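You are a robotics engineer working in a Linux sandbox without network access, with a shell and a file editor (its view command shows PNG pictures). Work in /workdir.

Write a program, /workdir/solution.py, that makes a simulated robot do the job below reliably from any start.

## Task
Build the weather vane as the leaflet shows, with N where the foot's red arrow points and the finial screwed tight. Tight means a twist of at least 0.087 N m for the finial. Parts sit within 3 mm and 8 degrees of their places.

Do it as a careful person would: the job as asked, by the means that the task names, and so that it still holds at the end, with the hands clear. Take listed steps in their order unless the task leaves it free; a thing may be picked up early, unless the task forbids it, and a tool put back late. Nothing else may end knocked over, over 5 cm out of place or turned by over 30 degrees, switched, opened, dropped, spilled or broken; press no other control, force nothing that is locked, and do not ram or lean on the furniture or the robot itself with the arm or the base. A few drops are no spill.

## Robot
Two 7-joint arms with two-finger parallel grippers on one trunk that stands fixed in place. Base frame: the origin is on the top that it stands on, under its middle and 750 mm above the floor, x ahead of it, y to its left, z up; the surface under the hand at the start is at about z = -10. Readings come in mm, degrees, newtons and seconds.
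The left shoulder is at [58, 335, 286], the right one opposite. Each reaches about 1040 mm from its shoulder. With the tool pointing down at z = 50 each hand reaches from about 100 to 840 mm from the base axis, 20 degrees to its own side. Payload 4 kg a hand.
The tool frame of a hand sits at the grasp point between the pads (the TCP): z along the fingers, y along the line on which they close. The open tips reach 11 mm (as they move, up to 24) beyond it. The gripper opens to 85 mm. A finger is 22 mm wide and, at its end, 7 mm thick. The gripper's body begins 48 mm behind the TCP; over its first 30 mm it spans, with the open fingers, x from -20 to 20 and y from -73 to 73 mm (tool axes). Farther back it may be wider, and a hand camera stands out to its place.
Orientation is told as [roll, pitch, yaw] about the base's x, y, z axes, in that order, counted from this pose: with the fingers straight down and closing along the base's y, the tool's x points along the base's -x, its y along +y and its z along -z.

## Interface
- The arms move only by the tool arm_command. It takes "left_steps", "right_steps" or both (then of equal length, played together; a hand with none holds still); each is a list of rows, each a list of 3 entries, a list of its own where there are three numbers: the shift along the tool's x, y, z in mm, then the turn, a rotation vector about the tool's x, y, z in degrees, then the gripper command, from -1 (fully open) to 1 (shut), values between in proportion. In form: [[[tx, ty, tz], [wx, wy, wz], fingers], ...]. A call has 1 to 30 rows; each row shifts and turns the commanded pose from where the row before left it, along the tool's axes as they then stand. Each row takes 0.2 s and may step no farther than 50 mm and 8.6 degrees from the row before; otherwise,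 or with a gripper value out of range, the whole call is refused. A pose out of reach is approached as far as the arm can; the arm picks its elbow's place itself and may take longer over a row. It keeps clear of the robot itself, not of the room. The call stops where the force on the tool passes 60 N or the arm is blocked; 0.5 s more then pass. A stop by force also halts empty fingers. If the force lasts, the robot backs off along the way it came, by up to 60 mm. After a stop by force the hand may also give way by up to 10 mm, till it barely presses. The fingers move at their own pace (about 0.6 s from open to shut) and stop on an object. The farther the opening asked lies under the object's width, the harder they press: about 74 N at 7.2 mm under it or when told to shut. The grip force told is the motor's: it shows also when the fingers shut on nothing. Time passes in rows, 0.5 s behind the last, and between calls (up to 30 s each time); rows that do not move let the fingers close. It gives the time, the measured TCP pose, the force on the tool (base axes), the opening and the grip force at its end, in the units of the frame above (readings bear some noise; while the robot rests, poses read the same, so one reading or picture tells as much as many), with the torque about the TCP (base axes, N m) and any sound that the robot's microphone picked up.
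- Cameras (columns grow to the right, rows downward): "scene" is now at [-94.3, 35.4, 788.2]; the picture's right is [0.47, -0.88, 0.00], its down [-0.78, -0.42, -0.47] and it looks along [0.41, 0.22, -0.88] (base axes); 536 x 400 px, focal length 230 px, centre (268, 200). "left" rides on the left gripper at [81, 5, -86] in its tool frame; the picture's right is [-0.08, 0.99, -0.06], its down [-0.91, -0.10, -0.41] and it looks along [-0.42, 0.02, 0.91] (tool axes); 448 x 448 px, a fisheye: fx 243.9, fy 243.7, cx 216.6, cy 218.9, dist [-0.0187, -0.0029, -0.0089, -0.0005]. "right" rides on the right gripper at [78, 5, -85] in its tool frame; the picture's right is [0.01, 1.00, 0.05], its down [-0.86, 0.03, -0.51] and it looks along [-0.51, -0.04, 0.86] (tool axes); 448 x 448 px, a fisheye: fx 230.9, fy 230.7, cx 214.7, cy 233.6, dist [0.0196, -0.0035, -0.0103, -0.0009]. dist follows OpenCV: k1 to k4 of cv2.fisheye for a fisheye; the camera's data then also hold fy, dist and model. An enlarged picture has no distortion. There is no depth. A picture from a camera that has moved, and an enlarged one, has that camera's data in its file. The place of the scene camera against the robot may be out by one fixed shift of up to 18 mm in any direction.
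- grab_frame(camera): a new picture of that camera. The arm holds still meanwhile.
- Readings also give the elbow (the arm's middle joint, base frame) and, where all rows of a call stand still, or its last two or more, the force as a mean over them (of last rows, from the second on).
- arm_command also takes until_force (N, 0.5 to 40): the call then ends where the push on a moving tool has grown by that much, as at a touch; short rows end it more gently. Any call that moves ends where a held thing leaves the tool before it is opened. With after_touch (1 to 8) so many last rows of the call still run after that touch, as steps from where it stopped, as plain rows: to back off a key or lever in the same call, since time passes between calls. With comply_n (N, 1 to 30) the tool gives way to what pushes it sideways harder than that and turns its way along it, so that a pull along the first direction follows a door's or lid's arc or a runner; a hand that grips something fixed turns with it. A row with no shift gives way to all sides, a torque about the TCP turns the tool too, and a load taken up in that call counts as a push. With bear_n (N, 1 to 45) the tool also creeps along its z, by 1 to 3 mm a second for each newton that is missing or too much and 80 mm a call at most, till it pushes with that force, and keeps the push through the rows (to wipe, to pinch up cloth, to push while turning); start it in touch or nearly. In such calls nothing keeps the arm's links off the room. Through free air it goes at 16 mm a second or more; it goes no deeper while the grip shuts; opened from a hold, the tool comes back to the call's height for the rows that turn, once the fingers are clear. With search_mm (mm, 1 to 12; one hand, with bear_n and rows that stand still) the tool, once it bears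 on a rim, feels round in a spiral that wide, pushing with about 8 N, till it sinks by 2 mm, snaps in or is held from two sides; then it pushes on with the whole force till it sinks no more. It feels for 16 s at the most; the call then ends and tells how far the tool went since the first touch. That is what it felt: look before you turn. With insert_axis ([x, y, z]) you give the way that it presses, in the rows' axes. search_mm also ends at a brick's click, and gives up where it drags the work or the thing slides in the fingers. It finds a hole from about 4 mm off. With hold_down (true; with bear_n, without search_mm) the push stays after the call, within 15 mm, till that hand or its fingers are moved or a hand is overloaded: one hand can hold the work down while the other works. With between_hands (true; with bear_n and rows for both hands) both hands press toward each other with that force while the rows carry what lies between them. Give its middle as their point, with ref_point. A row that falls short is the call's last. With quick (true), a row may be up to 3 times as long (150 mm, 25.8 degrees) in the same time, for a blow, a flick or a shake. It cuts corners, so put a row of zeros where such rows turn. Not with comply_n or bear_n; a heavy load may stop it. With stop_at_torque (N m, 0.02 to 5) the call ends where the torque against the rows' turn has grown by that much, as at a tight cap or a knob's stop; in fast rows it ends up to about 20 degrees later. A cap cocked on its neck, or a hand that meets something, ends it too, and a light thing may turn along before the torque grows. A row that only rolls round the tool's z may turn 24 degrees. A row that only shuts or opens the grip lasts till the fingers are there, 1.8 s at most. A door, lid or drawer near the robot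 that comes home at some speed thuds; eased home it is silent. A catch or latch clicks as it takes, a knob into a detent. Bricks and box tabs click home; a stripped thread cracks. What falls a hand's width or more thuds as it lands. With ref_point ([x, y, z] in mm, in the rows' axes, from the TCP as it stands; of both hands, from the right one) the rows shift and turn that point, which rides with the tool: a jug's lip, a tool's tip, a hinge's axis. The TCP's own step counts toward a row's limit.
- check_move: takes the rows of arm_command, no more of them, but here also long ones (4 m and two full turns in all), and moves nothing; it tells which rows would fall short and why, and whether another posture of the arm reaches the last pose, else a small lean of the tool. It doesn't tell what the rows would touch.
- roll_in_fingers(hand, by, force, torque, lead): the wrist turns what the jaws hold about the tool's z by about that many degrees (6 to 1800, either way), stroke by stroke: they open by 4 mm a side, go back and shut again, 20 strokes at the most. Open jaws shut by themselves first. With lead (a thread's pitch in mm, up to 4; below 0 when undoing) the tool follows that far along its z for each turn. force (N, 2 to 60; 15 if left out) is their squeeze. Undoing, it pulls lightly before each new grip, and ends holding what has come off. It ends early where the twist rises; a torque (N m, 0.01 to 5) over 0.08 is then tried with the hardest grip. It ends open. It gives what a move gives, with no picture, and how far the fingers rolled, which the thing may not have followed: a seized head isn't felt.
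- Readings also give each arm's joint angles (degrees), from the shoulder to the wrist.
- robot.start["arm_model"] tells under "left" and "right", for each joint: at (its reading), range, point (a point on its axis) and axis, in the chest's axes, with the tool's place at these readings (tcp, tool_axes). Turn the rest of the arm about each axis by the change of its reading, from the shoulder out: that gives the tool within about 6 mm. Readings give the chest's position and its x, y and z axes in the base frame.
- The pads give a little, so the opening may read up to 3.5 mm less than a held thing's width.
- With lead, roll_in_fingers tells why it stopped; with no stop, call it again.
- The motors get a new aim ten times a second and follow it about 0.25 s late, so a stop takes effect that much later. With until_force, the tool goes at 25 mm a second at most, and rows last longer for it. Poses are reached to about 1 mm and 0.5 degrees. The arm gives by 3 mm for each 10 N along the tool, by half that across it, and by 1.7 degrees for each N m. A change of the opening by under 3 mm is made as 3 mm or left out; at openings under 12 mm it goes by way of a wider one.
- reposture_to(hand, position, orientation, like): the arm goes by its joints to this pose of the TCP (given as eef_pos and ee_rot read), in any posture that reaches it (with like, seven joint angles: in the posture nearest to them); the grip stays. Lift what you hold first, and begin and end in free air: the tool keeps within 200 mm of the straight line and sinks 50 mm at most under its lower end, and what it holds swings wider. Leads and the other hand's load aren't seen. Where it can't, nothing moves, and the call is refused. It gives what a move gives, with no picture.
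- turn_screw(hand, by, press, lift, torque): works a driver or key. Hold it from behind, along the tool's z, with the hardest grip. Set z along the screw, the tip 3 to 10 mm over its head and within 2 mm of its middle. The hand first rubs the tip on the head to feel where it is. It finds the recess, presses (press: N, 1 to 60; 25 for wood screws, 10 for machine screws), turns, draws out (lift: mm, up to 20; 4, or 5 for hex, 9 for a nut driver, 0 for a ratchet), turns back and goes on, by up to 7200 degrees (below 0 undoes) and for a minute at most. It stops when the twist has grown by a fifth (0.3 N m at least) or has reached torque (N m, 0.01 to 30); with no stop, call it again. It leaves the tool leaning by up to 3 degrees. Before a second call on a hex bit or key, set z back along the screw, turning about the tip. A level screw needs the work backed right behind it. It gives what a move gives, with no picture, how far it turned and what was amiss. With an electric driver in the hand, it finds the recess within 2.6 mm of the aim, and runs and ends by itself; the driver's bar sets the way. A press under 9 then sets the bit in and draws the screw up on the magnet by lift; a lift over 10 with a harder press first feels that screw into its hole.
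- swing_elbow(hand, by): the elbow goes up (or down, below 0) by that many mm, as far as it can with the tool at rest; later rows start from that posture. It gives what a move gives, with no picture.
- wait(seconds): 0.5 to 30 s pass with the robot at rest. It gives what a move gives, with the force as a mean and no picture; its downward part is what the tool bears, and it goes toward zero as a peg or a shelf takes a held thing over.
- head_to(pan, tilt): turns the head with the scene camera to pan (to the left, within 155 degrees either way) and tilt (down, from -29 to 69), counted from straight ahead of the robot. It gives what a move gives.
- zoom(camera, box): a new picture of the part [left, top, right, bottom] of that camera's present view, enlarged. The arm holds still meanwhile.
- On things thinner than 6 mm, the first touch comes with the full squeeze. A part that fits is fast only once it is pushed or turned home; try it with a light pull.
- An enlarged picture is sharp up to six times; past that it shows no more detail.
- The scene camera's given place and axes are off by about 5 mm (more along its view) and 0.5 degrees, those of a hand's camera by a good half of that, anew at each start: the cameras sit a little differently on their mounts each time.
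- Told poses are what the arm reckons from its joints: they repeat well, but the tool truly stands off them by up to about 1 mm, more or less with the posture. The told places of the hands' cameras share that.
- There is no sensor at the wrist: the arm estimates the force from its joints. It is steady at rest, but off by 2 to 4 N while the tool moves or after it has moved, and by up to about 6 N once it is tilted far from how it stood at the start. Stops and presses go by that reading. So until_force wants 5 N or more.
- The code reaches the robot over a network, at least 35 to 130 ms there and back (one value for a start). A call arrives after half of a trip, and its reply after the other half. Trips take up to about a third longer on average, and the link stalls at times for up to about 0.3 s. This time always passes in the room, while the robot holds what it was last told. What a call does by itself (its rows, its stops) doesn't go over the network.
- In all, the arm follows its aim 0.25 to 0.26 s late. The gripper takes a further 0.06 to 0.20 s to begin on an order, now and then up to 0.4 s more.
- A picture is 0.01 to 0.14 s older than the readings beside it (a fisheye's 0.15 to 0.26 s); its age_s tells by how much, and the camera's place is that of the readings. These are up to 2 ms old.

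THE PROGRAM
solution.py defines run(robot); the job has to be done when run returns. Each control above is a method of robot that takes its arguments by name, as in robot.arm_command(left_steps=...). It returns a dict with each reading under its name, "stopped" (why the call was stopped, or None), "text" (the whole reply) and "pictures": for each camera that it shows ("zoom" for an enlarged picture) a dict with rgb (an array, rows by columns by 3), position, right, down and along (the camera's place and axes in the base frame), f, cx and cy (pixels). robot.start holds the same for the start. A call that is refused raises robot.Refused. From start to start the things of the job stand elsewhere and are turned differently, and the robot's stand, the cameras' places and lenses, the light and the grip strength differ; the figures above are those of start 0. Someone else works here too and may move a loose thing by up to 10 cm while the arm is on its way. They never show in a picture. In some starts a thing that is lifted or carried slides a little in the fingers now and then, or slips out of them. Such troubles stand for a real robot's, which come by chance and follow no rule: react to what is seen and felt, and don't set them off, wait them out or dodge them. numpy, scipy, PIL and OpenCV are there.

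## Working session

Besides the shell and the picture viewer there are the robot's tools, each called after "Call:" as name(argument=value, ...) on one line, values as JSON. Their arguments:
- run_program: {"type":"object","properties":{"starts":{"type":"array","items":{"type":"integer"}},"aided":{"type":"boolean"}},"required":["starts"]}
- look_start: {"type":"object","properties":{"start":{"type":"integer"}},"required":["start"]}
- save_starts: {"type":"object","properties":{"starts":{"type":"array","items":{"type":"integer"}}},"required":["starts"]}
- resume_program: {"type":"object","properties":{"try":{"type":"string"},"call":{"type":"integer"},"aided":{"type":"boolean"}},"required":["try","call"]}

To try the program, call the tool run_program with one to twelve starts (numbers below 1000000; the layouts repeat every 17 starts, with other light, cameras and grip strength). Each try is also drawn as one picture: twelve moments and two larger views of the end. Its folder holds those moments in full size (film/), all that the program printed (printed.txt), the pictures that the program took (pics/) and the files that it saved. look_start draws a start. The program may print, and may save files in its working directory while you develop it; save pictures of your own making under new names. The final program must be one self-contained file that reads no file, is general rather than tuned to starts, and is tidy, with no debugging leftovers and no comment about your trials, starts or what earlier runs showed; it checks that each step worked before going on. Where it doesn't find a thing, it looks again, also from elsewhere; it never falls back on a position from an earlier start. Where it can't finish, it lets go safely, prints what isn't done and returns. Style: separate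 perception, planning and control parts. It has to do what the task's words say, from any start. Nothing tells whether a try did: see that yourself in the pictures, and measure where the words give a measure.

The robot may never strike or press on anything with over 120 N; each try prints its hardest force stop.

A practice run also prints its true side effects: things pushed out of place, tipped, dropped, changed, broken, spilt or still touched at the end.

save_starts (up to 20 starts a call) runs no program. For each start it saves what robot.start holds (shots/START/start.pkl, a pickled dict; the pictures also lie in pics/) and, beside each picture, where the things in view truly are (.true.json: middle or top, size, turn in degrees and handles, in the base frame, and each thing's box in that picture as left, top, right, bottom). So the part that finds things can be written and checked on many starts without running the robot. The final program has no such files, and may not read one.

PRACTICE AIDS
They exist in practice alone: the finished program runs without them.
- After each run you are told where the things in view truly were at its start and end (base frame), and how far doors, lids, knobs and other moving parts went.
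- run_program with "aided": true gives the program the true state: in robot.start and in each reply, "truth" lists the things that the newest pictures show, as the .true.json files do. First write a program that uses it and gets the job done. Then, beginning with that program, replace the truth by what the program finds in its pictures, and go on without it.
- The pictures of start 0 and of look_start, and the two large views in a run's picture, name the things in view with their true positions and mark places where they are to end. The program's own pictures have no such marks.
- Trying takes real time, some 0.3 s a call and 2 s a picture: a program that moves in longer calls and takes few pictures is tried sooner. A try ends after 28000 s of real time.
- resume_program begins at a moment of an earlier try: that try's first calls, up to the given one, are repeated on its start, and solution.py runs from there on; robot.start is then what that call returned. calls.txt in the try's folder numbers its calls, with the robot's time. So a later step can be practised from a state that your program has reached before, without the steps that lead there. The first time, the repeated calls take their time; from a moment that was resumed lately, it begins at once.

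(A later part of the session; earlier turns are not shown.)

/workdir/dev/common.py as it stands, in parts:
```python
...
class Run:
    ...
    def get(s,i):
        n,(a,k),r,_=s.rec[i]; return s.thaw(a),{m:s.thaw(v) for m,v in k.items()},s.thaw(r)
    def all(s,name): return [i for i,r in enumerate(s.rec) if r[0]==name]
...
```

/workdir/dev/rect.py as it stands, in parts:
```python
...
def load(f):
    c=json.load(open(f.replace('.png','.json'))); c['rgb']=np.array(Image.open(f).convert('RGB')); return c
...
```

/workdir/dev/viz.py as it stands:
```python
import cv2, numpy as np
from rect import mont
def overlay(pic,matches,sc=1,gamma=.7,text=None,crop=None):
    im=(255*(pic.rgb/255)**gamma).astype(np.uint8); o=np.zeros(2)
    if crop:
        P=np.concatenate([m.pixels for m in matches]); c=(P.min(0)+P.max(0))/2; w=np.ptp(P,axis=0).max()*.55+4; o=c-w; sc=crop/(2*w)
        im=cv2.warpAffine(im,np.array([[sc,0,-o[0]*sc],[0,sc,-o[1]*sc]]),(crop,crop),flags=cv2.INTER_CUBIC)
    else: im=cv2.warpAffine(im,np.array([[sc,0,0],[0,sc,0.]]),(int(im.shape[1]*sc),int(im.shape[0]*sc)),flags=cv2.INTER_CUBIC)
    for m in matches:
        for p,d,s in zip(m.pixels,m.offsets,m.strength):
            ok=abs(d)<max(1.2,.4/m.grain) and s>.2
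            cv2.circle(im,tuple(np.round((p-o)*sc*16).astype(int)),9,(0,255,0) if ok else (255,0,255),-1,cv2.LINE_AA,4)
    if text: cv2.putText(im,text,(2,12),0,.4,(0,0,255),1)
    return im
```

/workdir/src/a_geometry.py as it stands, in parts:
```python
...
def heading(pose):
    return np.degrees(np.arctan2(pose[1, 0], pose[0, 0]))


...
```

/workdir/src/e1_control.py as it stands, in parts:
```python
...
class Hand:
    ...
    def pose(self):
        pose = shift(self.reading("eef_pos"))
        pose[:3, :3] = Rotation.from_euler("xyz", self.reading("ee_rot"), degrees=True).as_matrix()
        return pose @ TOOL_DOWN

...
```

```bash
cd /workdir && cat src/d3_grasp.py src/b1_shapes.py
```

```text
# Where a part can be pinched: the point between the pads, the line on which they close, the width there,
# how far that point lies within the pads' edges, and how much less it is liked.
Pinch = namedtuple("Pinch", "point axis width inset cost")
PINCHES = {
    "rain cone": [Pinch((0, 0, 6.5), Y, 52, 3.4, 0)],
    "short sleeve": [Pinch((0, 0, 13), Y, 26, 7, 0)],
    "compass cross": [Pinch((0, 0, 19.5), Y, 26, 5.5, 0), Pinch((55, 0, 6.5), Y, 11.8, 3.6, 2)],
    "copper ball": [Pinch((0, 0, 15), Y, 36, 8, 0)],
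    "long sleeve": [Pinch((0, 0, 30), Y, 18, 9, 0), Pinch((0, 0, 28), Y, 18, 6, 0.5)],
    "bearing ring": [Pinch((0, 0, 6.5), Y, 28, 3.6, 0)],
    "fish vane": [Pinch((0, 0, 15), Y, 22, 8, 0), Pinch((30, 0, 13), Z, 7.2, 4, 2)],
    "finial": [Pinch((0, 0, 8.5), Y, 28, 5, 0), Pinch((0, 0, 11), Y, 28, 2.4, 0.5)],
    **{name: [Pinch((0, 0, 41), Y, 8, 11, 0), Pinch((0, 0, 14), X, 32, 4, 2)] for name in LETTERS},
}
PLAY = 16.0        # the jaws open this much wider than the part
HOVER = 80.0       # a hand halts this far from a part on the table
HEADROOM = 25.0    # and holds a part this far over what it goes on
REGRASP_COST = 7.0

# The tool's pose in the part's axes, the width and cost of the pinch, and the least room that the fingers want.
Grasp = namedtuple("Grasp", "tool width cost room", defaults=[1.2])
# A hand at a part. It comes from the posture, which holds the tool off by the vector `way`.
Stance = namedtuple("Stance", "cost hand grasp pose way posture")
Move = namedtuple("Move", "cost name take put mounts")


def part_spheres(shape, pose):
    """Spheres (x, y, z, radius) that cover a part."""
    points = np.concatenate([piece * share + piece.mean(0) * (1 - share) for piece in shape.pieces for share in (1, 0.6, 0.2)])
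    cells = np.unique(np.round(points / 20), axis=0, return_inverse=True)[1].ravel()
    groups = [points[cells == cell] for cell in range(cells.max() + 1)]
    centres = np.array([(group.min(0) + group.max(0)) / 2 for group in groups])
    return np.column_stack([placed(pose, centres), [length(g - c).max() for g, c in zip(groups, centres)]])


def list_grasps(scene, name):
    """Each pinch, with the hand tilted all round and the pads on it by their middle or by a corner."""
    grasps = []
    for point, axis, width, inset, cost in PINCHES[name]:
        width *= scene.scale
        frame = shift(np.multiply(point, scene.scale)) @ turn(np.cross(Y, axis), 90)
        options = list(itertools.product(range(-180, 180, 9), (0, 180), sorted({0, 11 - inset, inset - 11})))
        tools = np.array([frame @ turn(Z, flip) @ turn(Y, tilt) @ TOOL_DOWN @ shift((across, 0, inset - tip_reach(width)))
                          for tilt, flip, across in options])
        spheres = hand_spheres(round(width + 8))
        free = clearance(placed(tools, spheres[:, :3]), spheres[:, 3], scene.solids_of(name, np.eye(4))) > 1
        grasps += [Grasp(tool, width, cost + abs(across) / 20) for tool, (_, flip, across), ok in zip(tools, options, free)
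                   if ok and not (flip and name in ROUND)]
    return grasps


def mounting_rise(scene, name):
    """How far above its place a part is free of what it goes on."""
    carrier, place = STEPS[name]
    return ((SPINDLE_TOP if carrier == "foot" else TENON_TOP) - place[2, 3]) * scene.scale


def rise_left(scene, name, pose):
    """How far a part that is caught on its carrier has to rise to be free; None if it isn't there."""
    offset = (pose - scene.goal(name))[:3, 3] if STEPS[name][0] in ["foot"] + scene.mounted else np.full(3, np.inf)
    return max(mounting_rise(scene, name) - offset[2], HOVER - HEADROOM) if length(offset[:2]) < 5 else None


def crowding(scene, name, tools, spheres, solids, least):
    """What it costs to have a hand at each of these poses, for want of room; infinite where it has less than the least."""
    centres, radii = placed(tools, spheres[:, :3]), spheres[:, 3]
    height, fingers, vane = centres[..., 2] - radii - scene.table, radii < 7, scene.vane(name)
    close = np.minimum(height[:, fingers].min(1), clearance(centres[:, fingers], radii[fingers], vane))
    wide = np.minimum.reduce([height[:, ~fingers].min(1), clearance(centres[:, ~fingers], radii[~fingers], vane),
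                              clearance(centres, radii, solids)])
    return np.where((close > least) & (wide > 2 * least), np.maximum(16 - wide, 0) ** 2 / 50, np.inf)


def plan_stances(scene, hand, name, pose, grasps, rise=None, near=None):
    """For each grasp, the hand's best stance at a part: on the table, or on its carrier if its rise is given.

    `near` is the posture from or to which the part is carried.
    """
    near, stiffness = (hand.posture, 1) if near is None else (near, 3)
    poses = pose @ symmetries(name)
    owners = np.repeat(np.arange(len(grasps)), len(poses))
    tools = np.concatenate([poses @ grasp.tool for grasp in grasps])
    widths = np.array([grasp.width for grasp in grasps])[owners]
    gaze = np.degrees(np.arccos(tools[:, 2, :3] @ unit(hand.camera.mount[:3, 3] - 20 * Z)))
    costs = np.array([grasp.cost for grasp in grasps])[owners] + ((180 - lean(tools)) / 70) ** 2 + np.maximum(gaze - 45, 0) / 20
    costs[(np.abs(tools[:, 2, 1]) > 0.2) | (tools[:, 2, 2] > 0.05)] = np.inf
    if name == "finial" and rise:
        costs[(lean(tools) < 175) | (length((tools - pose)[:, :2, 3]) > 2.5)] = np.inf
    others = obstacles(scene, hand, name, "foot", *scene.mounted) + hand.arm.column
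    all_solids = obstacles(scene, hand, name)
    load = part_spheres(scene.shapes[name], pose)
    best = [Stance(np.inf, hand, grasp, None, None, None) for grasp in grasps]
    upward = np.tile(Z * (rise + HEADROOM if rise else HOVER), (len(tools), 1))
    for extra, ways in enumerate([upward] if rise else [upward, HOVER * unit(0.2 * Z - tools[:, :3, 2])]):
        total = np.where(costs + extra < np.array([s.cost for s in best])[owners], costs + extra, np.inf)
        for share, width in itertools.product((0, 1, 0.15, 0.35, 0.65), set(widths)):
            left = np.flatnonzero(np.isfinite(total) & (widths == width))
            for gap in (width + PLAY, width + 2)[:1 + (share == 0)]:
                squeeze = crowding(scene, name, shift(share * ways[left]) @ tools[left], hand_spheres(round(gap)), others,
                                   grasps[0].room)
                total[left] = np.maximum(total[left], costs[left] + extra + squeeze)
            room = clearance(load[:, :3] + share * ways[left, None], load[:, 3], others)
            total[left[room < min(3, clearance(load[None, :, :3], load[:, 3], others)[0] - 1)]] = np.inf
        left = np.flatnonzero(np.isfinite(total))
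        postures, effort = hand.arm.reach(tools[left], all_solids, near, ways[left], stiffness)
        for index, cost, posture in zip(left, total[left] + effort, postures):
            if cost < best[owners[index]].cost:
                best[owners[index]] = Stance(cost, hand, grasps[owners[index]], poses[index % len(poses)], ways[index], posture)
    return best


def staging_poses(scene, hands, name):
    """Poses on free spots of the table in which a part can be put down to be taken anew."""
    spots = table_grid(scene.poses["foot"][:3, 3], 700, 20).reshape(-1, 3)
    spots = spots[scene.on_table(spots, scene.shapes[name].radius + 90)]
    tall = scene.fixtures() + scene.vane(name) + [solid for hand in hands for solid in hand.arm.column]
    room = np.min([distance(spots + 15 * Z, solid) for solid in scene.solids(name)], 0) - scene.shapes[name].radius
    air = np.min([distance(spots + 90 * Z, solid) for solid in tall], 0)
    worth = np.where(room > 20, np.minimum(room, 100) + np.minimum(air, 200) / 2, -np.inf)
    worth -= length(spots - scene.poses["foot"][:3, 3]) / 10 + np.maximum(100 - spots[:, 0], 0)
    strain = [np.maximum(np.abs(length((spots - hand.arm.shoulder)[:, :2]) - 500) - 100, 0) / 3 for hand in hands]
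    chosen = {np.argmax(worth - each) for each in strain + [sum(strain)]}
    rotations = list(turn(Z, np.arange(0, 360 / len(symmetries(name)), 45)))
    before = scene.poses.get(name, scene.last_seen.get(name))
    if lean(before) > 45:
        rest = max(resting_turns(name), key=lambda each: (each @ symmetries(name))[:, 2].dot(before[2]).max())
        rotations += list(turn(Z, np.arange(0, 360, 60)) @ rest)
    return [scene.resting(name, rotation, spots[index]) for index in chosen for rotation in rotations]


def plan_move(scene, hands, name, aside=False):
    """The next move of a part, from the table or the hand that holds it, toward its place or just aside; or None."""
    def stances(pose, rise=None, hands=hands, grasps=list_grasps(scene, name), near=None):
        return [stance for hand in hands for stance in plan_stances(scene, hand, name, pose, grasps, rise, near)]

    def cheapest(takes, puts, onward):
        take, put = min(zip(takes, puts), key=lambda pair: pair[0].cost + pair[1].cost)
        return Move(take.cost + put.cost + onward, name, take, put, onward == 0)

    holder = next((hand for hand in hands if hand.load == name), None)
    held = dict(hands=[holder], grasps=[Grasp(inverse(holder.hold), holder.width, 0, 0)], near=holder.posture) if holder else {}
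    start = None if holder else (scene.poses[name], rise_left(scene, name, scene.poses[name]))
    takes = [Stance(0, holder, None, None, None, None)] if holder else stances(*start)
    if aside:
        moves = [cheapest(takes, stances(stage, **held), REGRASP_COST) for stage in staging_poses(scene, hands, name)]
    else:
        goal = scene.goal(name), mounting_rise(scene, name)
        moves = [cheapest(takes, stances(*goal, **held), 0)]
        if moves[0].cost > min(take.cost for take in takes) + REGRASP_COST + 3:
            stages, mountings = staging_poses(scene, hands, name), stances(*goal)
            options = [stances(stage) for stage in stages]
            last_moves = [cheapest(option, mountings, REGRASP_COST).cost for option in options]
            for stage, option, last in zip(stages, options, last_moves):
                onward = min(last, *(cheapest(option, *later).cost + REGRASP_COST for later in zip(options, last_moves)))
                moves.append(cheapest(takes, stances(stage, **held) if holder else option, onward))
    move = min(moves, key=lambda each: each.cost)
    if np.isinf(move.cost):
        return None
    return move if holder else move._replace(
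        take=stances(*start, [move.take.hand], [move.take.grasp], move.put.posture)[0])


def parts_in_the_way(scene, hands, name):
    """The loose parts that this one, at its place, would touch or make hard to take."""
    def taking_cost(scene, part):
        return min(stance.cost for hand in hands
                   for stance in plan_stances(scene, hand, part, scene.poses[part], list_grasps(scene, part)))

    later = copy(scene)
    later.poses, later.mounted = {**scene.poses, name: scene.goal(name)}, scene.mounted + [name]
    spheres = part_spheres(scene.shapes[name], scene.goal(name))
    for part in later.loose_parts(later.middle(name), scene.shapes[name].radius + 110):
        room = clearance(spheres[None, :, :3], spheres[:, 3], scene.solids_of(part, scene.poses[part]))[0]
        if room < 2 or name not in ROUND and taking_cost(later, part) > taking_cost(scene, part) + 3:
            yield part


def plan_step(scene, hands, name):
    """The next move for a step of the leaflet, or None. What is in its way is moved aside first."""
    load = next((hand.load for hand in hands if hand.load), None)
    if load:
        return plan_move(scene, hands, load, aside=load != name)
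    if name not in scene.poses:
        return None
    neighbours = scene.loose_parts(scene.middle(name), scene.shapes[name].radius + 80)
    neighbours += scene.loose_parts(scene.goal(name)[:3, 3], 160)
    for part in itertools.chain(parts_in_the_way(scene, hands, name), [name], (n for n in neighbours if n != name)):
        move = plan_move(scene, hands, part, aside=part != name)
        if move:
            return move
    return None


# =============================================================================
# Shapes
# =============================================================================

class Shape:
    """A body made of convex pieces, with closed lines (rims of holes, paint) marked on it.

    Edges below the height `shade` are lost in the body's own shadow.
    """

    def __init__(self, pieces, marks=(), shade=-1.0):
        self.pieces, self.marks, self.shade = [np.asarray(p, float) for p in pieces], list(marks), shade
        self.corners = np.concatenate(self.pieces)
        self.middle = (self.corners.min(0) + self.corners.max(0)) / 2
        self.radius = length(self.corners - self.middle).max()
        planes, ends, sides, owners = [], [], [], []
        for index, piece in enumerate(self.pieces):
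            hull = ConvexHull(piece)
            planes.append(np.unique(hull.equations.round(5), axis=0))
            for face, corner in np.ndindex(len(hull.simplices), 3):
                other = hull.neighbors[face, corner]
                normals = hull.equations[[face, other], :3]
                if face < other and normals[0] @ normals[1] < 0.9999:
                    ends.append(piece[np.delete(hull.simplices[face], corner)])
                    sides.append(normals)
                    owners.append(index)
        for line, normal in self.marks:
            ends += list(zip(line, np.roll(line, 1, 0)))
            sides += [(normal, normal)] * len(line)
            owners += [-1] * len(line)
        self.planes, self.first_planes = np.concatenate(planes), np.cumsum([0] + [len(p) for p in planes[:-1]])
        self.ends, self.sides, self.owners = np.array(ends), np.array(sides), np.array(owners)
        self.sharp = ((self.sides[:, 0] * self.sides[:, 1]).sum(1) < 0.5) | (self.owners < 0)

    def scaled(self, scale):
        return Shape([p * scale for p in self.pieces], [(line * scale, n) for line, n in self.marks], self.shade)

    def hides(self, points, eye):
        """Which of the points lie behind or within the body, seen from the eye."""
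        at_point = points @ self.planes[:, :3].T + self.planes[:, 3] + 0.02
        at_eye = self.planes[:, :3] @ eye + self.planes[:, 3] + 0.02
        crossing = at_point / (at_point - at_eye + 1e-12)
        enter = np.where(at_point > 0, np.where(at_eye > 0, 2, crossing), 0)
        leave = np.where((at_point <= 0) & (at_eye > 0), crossing, 1)
        return (np.maximum.reduceat(enter, self.first_planes, 1)
                < np.minimum.reduceat(leave, self.first_planes, 1)).any(1)

    def edges(self, eye, spacing):
        """Points along the edges that show from the eye, their directions, and which are outline."""
        facing = (self.sides * (eye - self.ends[:, :1])).sum(2) > 0
        outline = facing[:, 0] != facing[:, 1]
        shown = np.flatnonzero(outline | (self.sharp & facing.all(1)))
        spans = self.ends[shown, 1] - self.ends[shown, 0]
        run = np.append(0, np.cumsum(length(np.cross(spans, unit(eye - self.middle)))))
        where = np.interp(np.arange(spacing / 2, run[-1], spacing), run, range(len(run)))
        edge, share = where.astype(int), where[:, None] % 1
        points, owners = self.ends[shown[edge], 0] + share * spans[edge], self.owners[shown[edge]]
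        within = np.maximum.reduceat(points @ self.planes[:, :3].T + self.planes[:, 3], self.first_planes, 1) < 0.01
        keep = ((within.sum(1) < 2) | (owners < 0)) & (points[:, 2] > self.shade) & ~self.hides(points, eye)
        return points[keep], unit(spans[edge])[keep], outline[shown[edge]][keep]


def block(xs, ys, zs):
    return np.array(list(itertools.product(xs, ys, zs)), float)


def slab(outline, thickness):
    """A convex outline in x and z, made thick along y."""
    return np.array([(x, y, z) for x, z in outline for y in (-thickness / 2, thickness / 2)], float)


def circle(radius, z, count=32):
    angles = (np.arange(count) + 0.5) * 2 * np.pi / count
    return np.column_stack([radius * np.cos(angles), radius * np.sin(angles), np.full(count, z)])


def lathe(*profile):
    return np.concatenate([circle(radius, z) for radius, z in profile])


def bore(radius, height, count=32):
    return [(circle(radius, height, count), Z), (circle(radius, 0, count), -Z)]


def tube(radius, height, bevel=0.7):
    return lathe((radius - bevel, 0), (radius, bevel), (radius, height - bevel), (radius - bevel, height))


def letter(*strokes):
    return Shape([block((-14, 14), (-9.9, 9.9), (0, 12.3)), block((-15.9, 15.9), (-9.9, 9.9), (12.3, 16))]
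                 + [slab(stroke, 8) for stroke in strokes])


def bar(left, right, low, high):
    return list(itertools.product((left, right), (low, high)))


def fourfold(*pieces):
    return [placed(turn(Z, angle), piece) for angle in (0, 90, 180, 270) for piece in pieces]


PLATE, SQUARE_TOP, THREAD_FOOT, SPINDLE_TOP = 8.0, 73.0, 184.0, 194.3
TENON_RADIUS, TENON_FOOT, TENON_TOP = 85.0, 10.0, 21.0
FOOT_PLATE = np.concatenate([block((-60, 60), (-60, 60), (1.3, PLATE - 1.3)), block((-58.7, 58.7), (-58.7, 58.7), (0, PLATE))])
ARROW = np.array([(-24, 30, PLATE), (24, 30, PLATE), (0, 58, PLATE)])

# The kit at its nominal size; the size of the kit at hand is measured on its foot.
# The foot's y points north. A letter reads along its x.
SHAPES = {
    "plate": Shape([FOOT_PLATE]),
    "foot": Shape([FOOT_PLATE, block((-5, 5), (-5, 5), (PLATE, SQUARE_TOP)), lathe((4, SQUARE_TOP), (4, THREAD_FOOT)),
                   lathe((3.7, THREAD_FOOT), (3.7, SPINDLE_TOP - 1.3), (2.9, SPINDLE_TOP))], [(ARROW, Z)], 5),
    "rain cone": Shape([lathe((26, 0), (26, 9), (13, 20))], bore(7.6, 20) + [(circle(13, 20), Z)]),
    "short sleeve": Shape([tube(13, 22)], bore(7.7, 22)),
    "compass cross": Shape([block((-13, 13), (-13, 13), (0, 26))] + fourfold(
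        block((13, 71.2), (-5.8, 5.8), (0.2, TENON_FOOT)), block((71.2, 98.9), (-9.8, 9.8), (0.2, TENON_FOOT)),
        np.concatenate([block((78, 92), (-4, 4), (TENON_FOOT, TENON_TOP - 1)),
                        block((79, 91), (-3, 3), (TENON_TOP,))])), bore(7.6, 26, 4)),
    "N": letter(bar(-16, -9, 16, 56), bar(9, 16, 16, 56), [(-9, 44), (-9, 56), (9, 28), (9, 16)]),
    "E": letter(bar(-15, -8, 16, 56), bar(-8, 15, 16, 23), bar(-8, 10, 32.5, 39.5), bar(-8, 15, 49, 56)),
    "S": letter(*[[(s * x, 36 + s * z) for x, z in stroke] for s in (1, -1) for stroke in (
        [(-15, 13), (-9, 20), (15, 20), (15, 13)], bar(-15, -8, 3.5, 13))],
        [(-15, 39.5), (9, 39.5), (15, 32.5), (-9, 32.5)]),
    "W": letter(*[[(s * x, z) for x, z in stroke] for s in (1, -1) for stroke in (
        [(5, 16), (12, 16), (20, 56), (13.5, 56)], [(0, 33), (5, 16), (7.76, 29), (3.3, 46), (0, 46)])]),
    "copper ball": Shape([lathe(*[(np.sqrt(18 ** 2 - z ** 2), z + 15) for z in np.linspace(-15, 15, 9)])],
                         bore(4.55, 30) + bore(9.95, 30)),
    "long sleeve": Shape([tube(9, 40)], bore(4.55, 40)),
    "bearing ring": Shape([tube(14, 10)], bore(4.55, 10)),
    "fish vane": Shape([tube(11, 26), block((-30, 70), (-3.6, 3.6), (9.3, 16.5)),
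                        slab([(70, 0), (70, 26), (110, 13)], 10),
                        slab([(-94, 13), (-72, 3), (-50, 0), (-34, 3), (-26, 14), (-34, 29), (-74, 30), (-94, 19)], 2),
                        slab([(-74, 30), (-66, 46), (-34, 29)], 2),
                        slab([(-94, 19), (-112, 36), (-106, 16), (-94, 16)], 2),
                        slab([(-94, 13), (-112, 0), (-106, 16), (-94, 16)], 2)], bore(4.55, 26)),
    "finial": Shape([lathe((13.2, 0), (14, 0.8), (14, 13.6), (7, 18)),
                     lathe((7, 18), (9.8, 25), (8.8, 27.7), (2, 42))], [(circle(4.4, 0), -Z)]),
}
LETTERS = ("N", "E", "S", "W")
TUBES = ("short sleeve", "copper ball", "long sleeve", "bearing ring")
ROUND = TUBES + ("rain cone", "finial")
GREY = ("rain cone", "short sleeve", "compass cross", "long sleeve")

# The leaflet's steps in their order: the part, what carries it, and its place on that.
STEPS = {
    "rain cone": ("foot", shift(8 * Z)),
    "short sleeve": ("foot", shift(28 * Z)),
    "compass cross": ("foot", shift(50 * Z)),
    "S": ("compass cross", shift((0, -TENON_RADIUS, TENON_FOOT)) @ turn(Z, 90)),
    "N": ("compass cross", shift((0, TENON_RADIUS, TENON_FOOT)) @ turn(Z, 90)),
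    "W": ("compass cross", shift((-TENON_RADIUS, 0, TENON_FOOT))),
    "E": ("compass cross", shift((TENON_RADIUS, 0, TENON_FOOT))),
    "copper ball": ("foot", shift(76 * Z)),
    "long sleeve": ("foot", shift(106 * Z)),
    "bearing ring": ("foot", shift(146 * Z)),
    "fish vane": ("foot", shift(156 * Z)),
    "finial": ("foot", shift(THREAD_FOOT * Z)),
}


def symmetries(name):
    """The turns that leave a part as it was."""
    stride = 15 if name in ROUND else {"plate": 90, "compass cross": 90, "W": 180}.get(name, 360)
    return turn(Z, np.arange(0, 360, stride))


def resting_turns(name):
    """The ways in which a part can rest on the table, the usual one first."""
    if name in LETTERS:
        edge = {"N": 90, "W": 84}.get(name, 91)
        return [np.eye(4), turn(X, 98.5), turn(X, -98.5), turn(Y, edge), turn(Y, -edge), turn(X, 180)]
    if name in TUBES:
        return [np.eye(4), turn(Y, 90)]
    if name == "finial":
        return [turn(Y, 109), np.eye(4)]
    return [np.eye(4)] + {"fish vane": [turn(X, 90), turn(X, -90)], "rain cone": [turn(Y, 180), turn(Y, 90)],
                          "compass cross": [turn(Y, 180)]}.get(name, [])


def tip_reach(gap):
    """How far the fingertips stand beyond the TCP at this opening."""
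    return np.sqrt(57.15 ** 2 - (gap / 2 - 4.9) ** 2) - 32.3


@lru_cache(maxsize=None)
def hand_shape(gap):
    """The hand, a little larger than life: what it may hide from a camera."""
    tip, side = tip_reach(gap), gap / 2
    knuckle = [(x, y + dy, z + dz) for x in (-20, 20) for y, z in ((12.7, -77), (side + 7.8, tip - 45))
               for dy, dz, _ in circle(7, 0, 8)]
    half = [np.concatenate([block((-11.7, 11.7), (side - 0.7, side + 8.3), (tip, tip - 39)),
                            block((-9, 9), (side + 15,), (tip - 12, tip - 45))]), np.array(knuckle),
            np.concatenate([block((-15, 15), (side + 8, side + 34), (tip - 41, tip - 52)),
                            block((-15, 15), (20, 58 + side * 0.4), (-75, -100))])]
    return Shape(half + [piece * [1, -1, 1] for piece in half] + [
        block((-19, 19), (-40, 40), (-51, -105)), block((-38, 38), (-38, 38), (-66, -150))])
```

```bash
cd /workdir && cat dev/trace.py dev/extra.py dev/lg dev/common.py; ls runs | tail -8; grep -n "STOP\|stopped" runs/025_start13/printed.txt | head -20
```

```text
# ---- development harness (not part of the final program)
import pickle as _pk, time as _tm, copy as _cp, traceback as _tb
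np.set_printoptions(precision=1, suppress=True, linewidth=200)
_REC=[]; _N=[0]; _NP=[-1]; _LINK=[None]; _LOG=[]; _T0=_tm.time(); _TRUTH={}
def _say(*a): _LOG.append(f"[{_N[0]} t{_LINK[0].readings['time']:.0f} r{_tm.time()-_T0:.0f}] "+' '.join(f'{x:.2f}' if isinstance(x,(float,np.floating)) else ' '.join(str(x).replace('array','').split()) for x in a))
_call=Link.call
def _c(self,control,**k):
    _LINK[0]=self; _N[0]+=1
    try: r=_call(self,control,**k)
    except Setback as e: _say('REFUSED',e); raise
    for n,p in (r.get('pictures') or {}).items(): _NP[0]+=1; p['file']=f'p{_NP[0]}'
    for t in r.get('truth') or []: _TRUTH[t['name']]=t
    if control in('arm_command','roll_in_fingers'):
        h=k.get('hand') or ('left' if 'left_steps' in k else 'right')
        _say('   ',control[:4],h[0],len(k.get(h+'_steps',[])),{a:b for a,b in k.items() if 'steps' not in a and a not in('hand','insert_axis','ref_point')},r[h+'_eef_pos'],'F',r[h+'_force'],'gap',r[h+'_finger_gap'],r[h+'_finger_force'],r['stopped'] or '',' | '.join(l for l in r['text'].split('\n') if not l.startswith(('time','left','right','chest','head','stopped','the left tool went','the right tool went'))))
    elif r.get('stopped'): _say('   STOP',control,r['stopped'])
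    return r
Link.call=_c
_pi=Picture.__init__
def _p(self,data,correction=np.eye(4),covers=()):
    _pi(self,data,correction,covers); self.meta=({k:v for k,v in data.items() if k!='rgb'},correction,covers); self.file=data.get('file')
Picture.__init__=_p
_si=Setback.__init__
def _s(self,*a): _si(self,*a); _say('SETBACK',*a)
Setback.__init__=_s
def _freeze(x):
    if isinstance(x,Picture): return {'PIC':_freeze(x.meta)}
    if isinstance(x,Shape): return {'SHAPE':(x.pieces,x.marks,x.shade)}
    if isinstance(x,Scene): return {'SCENE':{k:_cp.deepcopy(_freeze(v)) for k,v in x.__dict__.items() if k!='shapes'}}
    if isinstance(x,Hand): return {'HAND':dict(side=x.side,posture=x.posture,other=x.other.posture,gap=x.gap,load=x.load,hold=x.hold,width=x.width,shunned=list(x.arm.shunned),mount=x.camera.mount,pose=x.pose)}
    if hasattr(x,'_fields'): return {'NT':(type(x).__name__,[_freeze(v) for v in x])}
    if isinstance(x,(list,tuple)): return type(x)(_freeze(v) for v in x)
    return x
def _watch(name,show=None,keep=True,cls=None):
    f=getattr(cls,name,None) if cls else globals().get(name)
    if f is None: return
    def g(*a,**k):
        fa=(_freeze(a),{n:_freeze(v) for n,v in k.items()}) if keep and not _DEPTH[0] else None; t=_tm.time()
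        _DEPTH[0]+=keep
        try: r=f(*a,**k)
        finally: _DEPTH[0]-=keep
        if not _DEPTH[0]:
            if fa: _REC.append((name,fa,_freeze(r),_N[0]))
            if show: _say(f'{name}#{len(_REC)-1} {_tm.time()-t:.1f}s',*show(r,*a,**k))
        return r
    if cls: setattr(cls,name,g)
    else: globals()[name]=g
_DEPTH=[0]
_f=lambda r:(None,) if r is None else (r.name,r.pose[:3,3],'yaw',heading(r.pose),'lean',lean(r.pose),'sup',r.support,'shown',r.match.share_shown)
_watch('identify',lambda r,p,s,spot,*a,**k:(p.file,spot,*_f(r)))
_watch('unexplained_spots')
_watch('locate_leaflet',lambda r,*a,**k:(None,) if r is None else (placed(r.pose,np.array([[0,91*r.size,0]]))[0],heading(r.pose),398*r.size))
_watch('find_foot',lambda r,p,*a:(p.file,None) if r is None else (p.file,r[0][:3,3],heading(r[0]),r[1]))
_watch('calibrate',lambda r,*a:(r[0][:3,3],heading(r[0]),'%.4f'%r[1],{k:step_between(np.eye(4),v).round(2).tolist() for k,v in r[2].items()},np.round(r[3],2).tolist(),'offs',length(OFFS[0])))
exec(_EXTRA)
_run=run
def run(robot):
    try: _run(robot)
    except Exception: _say('CRASH',_tb.format_exc()); print('CRASH',_tb.format_exc()[-400:])
    finally:
        open('log.txt','w').write('\n'.join(_LOG)+'\n'); _pk.dump((_REC,{k:v for k,v in robot.start.items() if k!='pictures'}),open('rec.pkl','wb'))
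        print('setbacks',sum('SETBACK' in l for l in _LOG),_LOG[-1][:24])
def _tell(s):
    if s.pose is None: return 'held'
    T=s.pose@s.grasp.tool; return f"{s.hand.side[0]}{s.cost:.1f} t{(180-lean(T))*np.sign(T[2,0]+1e-3):.0f} w{s.grasp.width:.1f} at {s.pose[:3,3].round()}"+('/' if abs(unit(s.way)[2])<.99 else '')
_watch('plan_step',lambda r,*a:(None,) if r is None else ('=====',r.name,_tell(r.take),'>',_tell(r.put),r.mounts))
def _rf(r,p,s,n,pose,*a,axes=np.eye(4),**k):
    d=step_between(pose,r.pose).reshape(2,3)@axes[:3,:3]; return p.file,n,'d',d.ravel(),'sup',r.support,'shown',r.match.share_shown
_watch('refit',_rf)
def _mh(r,p,s,n,T,H,sq):
    d=step_between(T@H,r.pose); return p.file,n,'dw',d[:3],'rt',d[3:]@T[:3,:3],'sup',r.support,'sh',r.match.share_shown
_watch('measure_hold',_mh)
_watch('find_on_carrier',lambda r,p,s,n,*a:(p.file,n,'off',step_between(s.goal(n),r.pose),'sup',r.support,'sh',r.match.share_shown))
#!/bin/bash
# lg RUN_START [from-regex] : compact log
f=$(ls -d /workdir/runs/*$1 | tail -1)/log.txt
sed -n "/${2:-=====}/,\$p" $f | sed -E 's/ t[0-9]+ r[0-9]+\]/]/; s/ [0-9.]+s / /; s/the force on the tool changed by as much as was asked/TOUCH/; s/\{.until_force.: ([0-9]+)\}/u\1/; s/\{\} //; s/arm_ //; s/; the commanded pose (now lies|is now)[^|]*(got|one)//; s/stopped (in row [0-9]+ )?.(left|right) hand.: //; s/, / /g; s/shown/sh/' | cut -c1-${W:-210}
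import sys,glob,pickle,time
sys.path.insert(0,'/workdir/dev')
for _f in sorted(glob.glob('/workdir/src/*.py')): exec(compile(open(_f).read(),_f,'exec'),globals())
from viz import *
np.set_printoptions(precision=2, suppress=True, linewidth=170)
import os,json
from PIL import Image
class Run:
    def __init__(s,d):
        s.d=d if '/' in str(d) else sorted(glob.glob(f'/workdir/runs/{int(d):03d}_*'))[0]
        s.rec,s.start=pickle.load(open(s.d+'/rec.pkl','rb')); s.n=int(s.d.split('start')[1].split('_')[0])
        s.files=sorted((f for f in glob.glob(s.d+'/pics/*.png') if not os.path.basename(f).startswith('000_')),key=lambda f:int(os.path.basename(f).split('_')[0]))
    def rgb(s,p): return np.array(Image.open(s.files[int(str(p).lstrip('p'))]).convert('RGB'))
    def thaw(s,x):
        if isinstance(x,dict) and len(x)==1:
            (k,v),=x.items()
            if k=='PIC':
                d,c,cv=s.thaw(v); p=Picture(dict(d,rgb=s.rgb(d['file'])),c,cv); p.file=d['file']; return p
            if k=='SHAPE': return Shape(*v)
            if k=='SCENE':
                sc=Scene(); sc.__dict__.update(v); sc.poses=dict(sc.poses); sc.leaflet=s.thaw(sc.leaflet)
                if sc.scale not in _SH: sc.resize(sc.scale); _SH[sc.scale]=sc.shapes
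                sc.shapes=_SH[sc.scale]; return sc
            if k=='NT': return globals()[v[0]](*s.thaw(v[1]))
            if k=='HAND':
                hs=fake_hands(s.start); h=hs[v['side']=='right']; h.posture=v['posture']; h.other.posture=v['other']; h.gap=v['gap']; h.load=v['load']; h.hold=v['hold']; h.width=v.get('width'); h.arm.shunned=v.get('shunned',[]); h.camera.mount=v['mount']; h.pose=v['pose']; return h
        if isinstance(x,(list,tuple)): return type(x)(s.thaw(v) for v in x)
        return x
    def get(s,i):
        n,(a,k),r,_=s.rec[i]; return s.thaw(a),{m:s.thaw(v) for m,v in k.items()},s.thaw(r)
    def all(s,name): return [i for i,r in enumerate(s.rec) if r[0]==name]
_SH={}
def fake_hands(st):
    from types import SimpleNamespace as NS
    hs=[]
    for side in('left','right'):
        h=NS(side=side,arm=Arm(st['arm_model'][side],shift(st['chest position'])),posture=REST.copy(),gap=85,load=None,hold=None,shunned=[],camera=NS(mount=shift((80,5,-85))))
        h.spheres=Hand.spheres.__get__(h); hs.append(h)
    hs[0].other,hs[1].other=hs[::-1]; return hs
LAY=pickle.load(open('/workdir/dev/layouts.pkl','rb'))

FEET=pickle.load(open('/workdir/dev/feet.pkl','rb')); ROOMS=pickle.load(open('/workdir/dev/rooms.pkl','rb'))
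def short(n): return n[0].upper() if 'letter' in n else n
def true_scene(l):
    sc=Scene(); L=LAY[l]; sc.resize(1.04); sc.table=-5.; sc.poses['foot']=FEET[l]
    for n,t in L.items():
        if n!='leaflet': n=short(n); sc.poses[n]=sc.resting(n,turn(Z,t['yaw']+180*(n=='finial'))@resting_turns(n)[0],np.array(t['centre']))
    p=ROOMS[l][0] if ROOMS[l][0] is not None else shift((621,167,-5))@turn(Z,-105)@shift((0,-95,0))
    sc.leaflet=Leaflet(p,1.06,10); return sc,fake_hands(pickle.load(open(f'/workdir/shots/{l}/start.pkl','rb')))
def tell(s):
    if s.pose is None: return 'held'
    T=s.pose@s.grasp.tool; return f"{s.hand.side[0]}{s.cost:.1f} t{(180-lean(T))*np.sign(T[2,0]+1e-3):.0f}"+('/' if abs(unit(s.way)[2])<.99 else '')+('' if s.grasp.cost<.45 else '*')
022_start1
023_start1
024_start4
024_start5
025_start13
025_start16
025_start4
025_start7
```

```bash
cd /workdir && grep -n "STOP" runs/025_start13/log.txt runs/025_start4/log.txt runs/025_start7/log.txt runs/025_start16/log.txt | cut -c1-300; sed -n '305,312p' runs/025_start13/calls.txt | cut -c1-600; tail -20 runs/025_start13/printed.txt | cut -c1-400; grep -n "STOP" runs/02[0-4]*/log.txt | cut -c1-250
```

```text
runs/025_start13/log.txt:196:[309 t402 r423] STOP reposture_to stopped (right hand): the force on the tool passed its limit at 93 N (the readings are from after the stop); the commanded pose is now the measured one
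runs/025_start4/log.txt:577:[810 t788 r962] STOP reposture_to stopped (left hand): the force on the tool passed its limit at 78 N (the readings are from after the stop); the commanded pose is now the measured one
runs/025_start4/log.txt:579:[811 t790 r964] STOP reposture_to stopped (left hand): the force on the tool passed its limit at 64 N (the readings are from after the stop); the commanded pose is now the measured one
runs/025_start4/log.txt:760:[1061 t986 r1241] STOP reposture_to stopped (right hand): the force on the tool passed its limit at 74 N (the readings are from after the stop); the commanded pose is now the measured one
305 398.1 s zoom
306 398.3 s zoom
307 398.6 s zoom
308 398.9 s zoom
309 401.8 s reposture_to
310 404.3 s reposture_to
311 405.4 s wait
312 405.5 s zoom
Not mounted: rain cone, short sleeve, compass cross, S, N, W, E, copper ball, long sleeve, bearing ring, fish vane, finial (the finial could not be mounted: it is out of sight or out of reach).
setbacks 26 [975 t856 r1053] SETBACK
runs/022_start0/log.txt:172:[284 t485 r385] STOP reposture_to stopped (left hand): the held thing left the tool; the commanded pose is now the measured one
runs/022_start1/log.txt:386:[556 t1176 r1023] STOP reposture_to stopped (left hand): the force on the tool passed its limit at 71 N (the readings are from after the stop); the commanded pose is now the measured one
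runs/022_start1/log.txt:389:[557 t1178 r1024] STOP reposture_to stopped (left hand): the force on the tool passed its limit at 72 N (the readings are from after the stop); the commanded pose is now the measured one
runs/022_start1/log.txt:392:[558 t1179 r1026] STOP reposture_to stopped (left hand): the force on the tool passed its limit at 71 N (the readings are from after the stop); the commanded pose is now the measured one
runs/022_start1/log.txt:395:[559 t1180 r1027] STOP reposture_to stopped (left hand): the force on the tool passed its limit at 71 N (the readings are from after the stop); the commanded pose is now the measured one
runs/022_start1/log.txt:398:[560 t1181 r1028] STOP reposture_to stopped (left hand): the force on the tool passed its limit at 70 N (the readings are from after the stop); the commanded pose is now the measured one
runs/022_start1/log.txt:401:[561 t1183 r1029] STOP reposture_to stopped (left hand): the force on the tool passed its limit at 74 N (the readings are from after the stop); the commanded pose is now the measured one
```

```bash
cd /workdir && ls runs/025_start13 runs/025_start13/film | head -40; ls runs/025_start13/pics | sed -n '1,6p'; ls runs/025_start13/pics | wc -l; sed -n '185,200p' runs/025_start13/log.txt | cut -c1-220; sed -n '570,582p;755,763p' runs/025_start4/log.txt | cut -c1-220; sed -n '378,392p' runs/022_start1/log.txt | cut -c1-220
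```

```text
runs/025_start13:
calls.txt
film
film.png
log.txt
pics
printed.txt
rec.pkl
solution.py

runs/025_start13/film:
00_0s.png
01_35s.png
02_63s.png
03_101s.png
04_147s.png
05_215s.png
06_276s.png
07_393s.png
08_537s.png
09_697s.png
10_774s.png
11_863s.png
000_left.json
000_left.png
000_right.json
000_right.png
000_scene.json
000_scene.png
1394
[298 t394 r413] identify#279 0.3s p162 [ 85.9 -165.2 -4.8] None
[299 t394 r414] identify#281 0.1s p163 [-101.6 -67.7 -4.8] finial [-53.8 -92.5 13.3] yaw -5.52 lean 109.03 sup 0.43 shown 0.88
[300 t394 r415] identify#283 0.1s p164 [181.9 428.8 -4.8] finial [206.3 413. 13.3] yaw -38.46 lean 109.05 sup 0.44 shown 0.71
[301 t394 r416] identify#285 0.3s p165 [156.4 34.3 -4.8] N [141.7 46.8 -4.8] yaw 55.65 lean 0.00 sup 0.92 shown 1.00
[302 t394 r417] identify#287 0.3s p166 [43.9 -3.2 -4.8] None
[303 t394 r418] identify#289 0.2s p167 [ 243.4 -118.7 -4.8] W [ 225.9 -121.2 -4.8] yaw -90.47 lean 0.00 sup 0.94 shown 0.68
[304 t394 r419] identify#291 0.1s p168 [-149.6 -291.2 -4.8] None
[305 t394 r419] identify#293 0.1s p169 [-121.1 -118.7 -4.8] finial [-131.8 -84.3 13.3] yaw 102.08 lean 109.00 sup 0.35 shown 0.65
[306 t394 r420] identify#295 0.1s p170 [468.4 470.8 -4.8] None
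[307 t394 r421] identify#297 0.1s p171 [ 34.9 -250.7 -4.8] None
[308 t394 r422] identify#299 0.1s p172 [-80.6 118.3 -4.8] finial [-81.3 159.1 13.3] yaw 77.19 lean 109.07 sup 0.39 shown 1.00
[309 t402 r423] STOP reposture_to stopped (right hand): the force on the tool passed its limit at 93 N (the readings are from after the stop); the commanded pose is now the measured one
[309 t402 r423] SETBACK the right arm has not got on its way
[312 t405 r426] identify#301 0.1s p173 [168.7 463. -4.8] short sleeve [158.2 442.2 8.5] yaw -78.55 lean 90.01 sup 0.27 shown 1.00
[312 t405 r426] plan_step#302 0.0s None
[312 t405 r426] SETBACK it is out of sight or out of reach
[802 t778 r951] identify#997 0.4s p543 [ 117.9 -343.1 -4.9] None
[803 t778 r953] identify#999 0.5s p544 [ 392.4 -508.1 -4.9] finial [ 390.3 -507.1 13.7] yaw 47.98 lean 109.03 sup 0.52 shown 0.73
[804 t778 r955] identify#1001 0.9s p545 [ 258.9 -259.1 -4.9] S [ 249.5 -254.3 -4.9] yaw 115.82 lean 0.00 sup 0.61 shown 1.00
[805 t778 r956] identify#1003 0.1s p546 [215.4 234.4 -4.9] None
[806 t778 r957] identify#1005 0.4s p547 [ 293.4 -371.6 -4.9] W [ 280.9 -380.6 -4.9] yaw -85.98 lean 0.00 sup 0.95 shown 1.00
[807 t778 r958] identify#1007 0.8s p548 [ 350.4 -457.1 -4.9] N [ 348.4 -453.6 8.1] yaw -26.99 lean 98.52 sup 0.58 shown 1.00
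[808 t778 r959] identify#1009 0.1s p549 [275.4 160.9 -4.9] None
[810 t788 r962] STOP reposture_to stopped (left hand): the force on the tool passed its limit at 78 N (the readings are from after the stop); the commanded pose is now the measured one
[810 t788 r962] SETBACK the left arm has not got on its way
[811 t790 r964] STOP reposture_to stopped (left hand): the force on the tool passed its limit at 64 N (the readings are from after the stop); the commanded pose is now the measured one
[811 t790 r964] SETBACK the left arm has not got on its way
[816 t800 r971] identify#1011 0.2s p550 [ 72.4 -244.5 -4.9] rain cone [ 81.2 -215.8 22.4] yaw -114.24 lean 89.93 sup 0.29 shown 1.00
[816 t800 r971] plan_step#1012 0.0s None
[1056 t976 r1233] identify#1359 0.7s p735 [ 258.4 -260.8 -4.9] finial [ 254.1 -266.3 13.7] yaw -43.53 lean 109.01 sup 0.53 shown 0.64
[1057 t976 r1234] identify#1361 0.3s p736 [ 396.4 -511.3 -4.9] E [ 381.7 -522.3 -4.9] yaw -49.14 lean 0.00 sup 0.92 shown 0.57
[1058 t976 r1236] identify#1363 0.9s p737 [ 319.9 -434.8 -4.9] W [ 341.7 -457.7 -4.9] yaw -141.05 lean 0.00 sup 0.44 shown 0.57
[1059 t976 r1238] identify#1365 0.3s p738 [ 358.9 -463.3 -4.9] N [ 342.9 -469.5 -4.9] yaw -3.15 lean 0.00 sup 0.89 shown 0.63
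[1060 t976 r1239] identify#1367 0.1s p739 [ 87.4 -556.3 -4.9] None
[1061 t986 r1241] STOP reposture_to stopped (right hand): the force on the tool passed its limit at 74 N (the readings are from after the stop); the commanded pose is now the measured one
[1061 t986 r1241] SETBACK the right arm has not got on its way
[1064 t988 r1243] identify#1369 0.2s p740 [131.5 72.7 -4.9] short sleeve [145.9 50.3 8.8] yaw -117.09 lean 90.01 sup 0.13 shown 1.00
[1064 t988 r1243] plan_step#1370 0.0s None
[549 t1167 r1016] refit#201 0.0s p133 finial d [-0.6 -0.1 0. 0. 0. 0. ] sup 0.94 shown 1.00
[550 t1170 r1017]  arm_ l 11 {'until_force': 10} [377.1, 229.6, 248.3] F [1.7, -2.9, 0.6] gap 45.60 0.10  
[551 t1170 r1018] refit#202 0.0s p134 finial d [-0.1 0. 0. 0. 0. 0. ] sup 0.89 shown 1.00
[552 t1172 r1019]  arm_ l 6 {'until_force': 10} [377.1, 229.8, 219.6] F [1.1, -0.9, 0.1] gap 45.60 0.00  
[553 t1174 r1020]  arm_ l 1 {} [377.3, 229.6, 219.8] F [1.9, -1.4, 0.4] gap 29.30 72.60  
[554 t1175 r1021]  arm_ l 7 {} [376.9, 229.1, 222.0] F [0.7, -0.8, 2.1] gap 29.30 71.30 stopped in row 4 (left hand): the force on the tool passed its limit at 82 N (the readings are from after the stop); the commanded p
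[555 t1175 r1022] measure_hold#203 0.2s p135 finial dw [-1.3 0.1 -0. ] rt [ 0. -0. -0.] sup 0.95 sh 0.87
[555 t1175 r1022] plan_step#204 0.1s ===== finial held > l0.1 t0 w29.5 at [377. 230. 189.] True
[556 t1176 r1023] STOP reposture_to stopped (left hand): the force on the tool passed its limit at 71 N (the readings are from after the stop); the commanded pose is now the measured one
[556 t1176 r1023] SETBACK the left arm has not got on its way
[556 t1176 r1023] plan_step#205 0.1s ===== finial held > l0.1 t0 w29.5 at [377. 230. 189.] True
[557 t1178 r1024] STOP reposture_to stopped (left hand): the force on the tool passed its limit at 72 N (the readings are from after the stop); the commanded pose is now the measured one
[557 t1178 r1024] SETBACK the left arm has not got on its way
[557 t1178 r1024] plan_step#206 0.1s ===== finial held > l0.1 t0 w29.5 at [377. 230. 189.] True
[558 t1179 r1026] STOP reposture_to stopped (left hand): the force on the tool passed its limit at 71 N (the readings are from after the stop); the commanded pose is now the measured one
```

```bash
cd /workdir && cat > /tmp/a.py <<'E'
exec(open('/workdir/dev/common.py').read())
for d,ids in (('runs/025_start13',(172,173)),('runs/025_start4',(549,550,739,740))):
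    r=Run('/workdir/'+d)
    for i in ids:
        f=r.files[i]; j=json.load(open(f[:-4]+'.json')); print(os.path.basename(f),{k:j[k] for k in j if k in('position','along','down','camera')})
    for i in r.all('plan_step'):
        if r.rec[i][3] in range(280,330) or r.rec[i][3] in range(790,830) or r.rec[i][3] in range(1040,1080):
            a,k,res=r.get(i); print(r.rec[i][3],[ (h.side,h.posture,h.pose[:3,3]) for h in a[1]])
    sc=a[0]; print('foot',sc.poses['foot'][:3,3],heading(sc.poses['foot']),'leaflet',sc.leaflet.pose[:3,3],heading(sc.leaflet.pose))
E
python3 /tmp/a.py
```

```text
344_zoom.png {'position': [374.1, -63.9, 387.4], 'down': [-0.7063, -0.6852, 0.1784], 'along': [-0.4295, 0.2143, -0.8773]}
348_zoom.png {'position': [334.4, 403.8, 206.0], 'down': [-0.2701, -0.9491, 0.1621], 'along': [-0.6155, 0.0407, -0.7871]}
312 [('left', array([  0.5, -24.8,   0.2,  41.7,   0.1, 100.3,   0.1]), array([249.9, 328.9, 827.1])), ('right', array([ 56.7,  62.4,  -2.6,  51. , -44.1,  65.3,  25.4]), array([259.7, 371.1, 128.7]))]
813 [('left', array([  0.5, -24.8,   0.2,  41.7,   0.1, 100.3,   0.1]), array([249.9, 329. , 827.1])), ('right', array([ 32.3,  -4.4,  -1.1, 108.1,  -1.6,  91. ,  -5.7]), array([ 216.8, -214.4,  331.7]))]
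foot [290.35 184.52  -4.78] -99.33040198863142 leaflet [531.5  201.    -4.78] -99.46000000000001
859_zoom.png {'position': [540.1, -73.2, 387.6], 'down': [-0.3891, 0.9154, 0.1031], 'along': [-0.4963, -0.1139, -0.8606]}
867_zoom.png {'position': [102.7, -70.4, 205.1], 'down': [0.9769, -0.1291, 0.1703], 'along': [0.0428, -0.6626, -0.7477]}
1115_zoom.png {'position': [489.9, -351.7, 387.9], 'down': [-0.6922, -0.7055, 0.1521], 'along': [-0.4947, 0.3102, -0.8118]}
1119_zoom.png {'position': [307.3, 74.0, 206.0], 'down': [0.1501, -0.9797, 0.1334], 'along': [-0.6796, -0.2001, -0.7058]}
816 [('left', array([ 55.1,  32.7,  -2.2, 122.6,  96.1, -36.9,  34.6]), array([ 143.9, -144.9,  125.7])), ('right', array([  0.4, -25.1,   0.1,  42.2,   0.1,  99.9,  -0.2]), array([ 249.8, -328.7,  826.8]))]
1064 [('left', array([  0. , -24.8,   0.3,  41.6,  -0.4, 100.4,   0.1]), array([249.9, 328.4, 827.5])), ('right', array([ 33.3,  40.2,  -2.5, 102.5, -36.4,  67.3,  72.5]), array([246.9,  15.8, 128.2]))]
foot [ 326.49 -153.26   -4.88] -84.163385972413 leaflet [ 552.   -239.5    -4.88] -91.72
```

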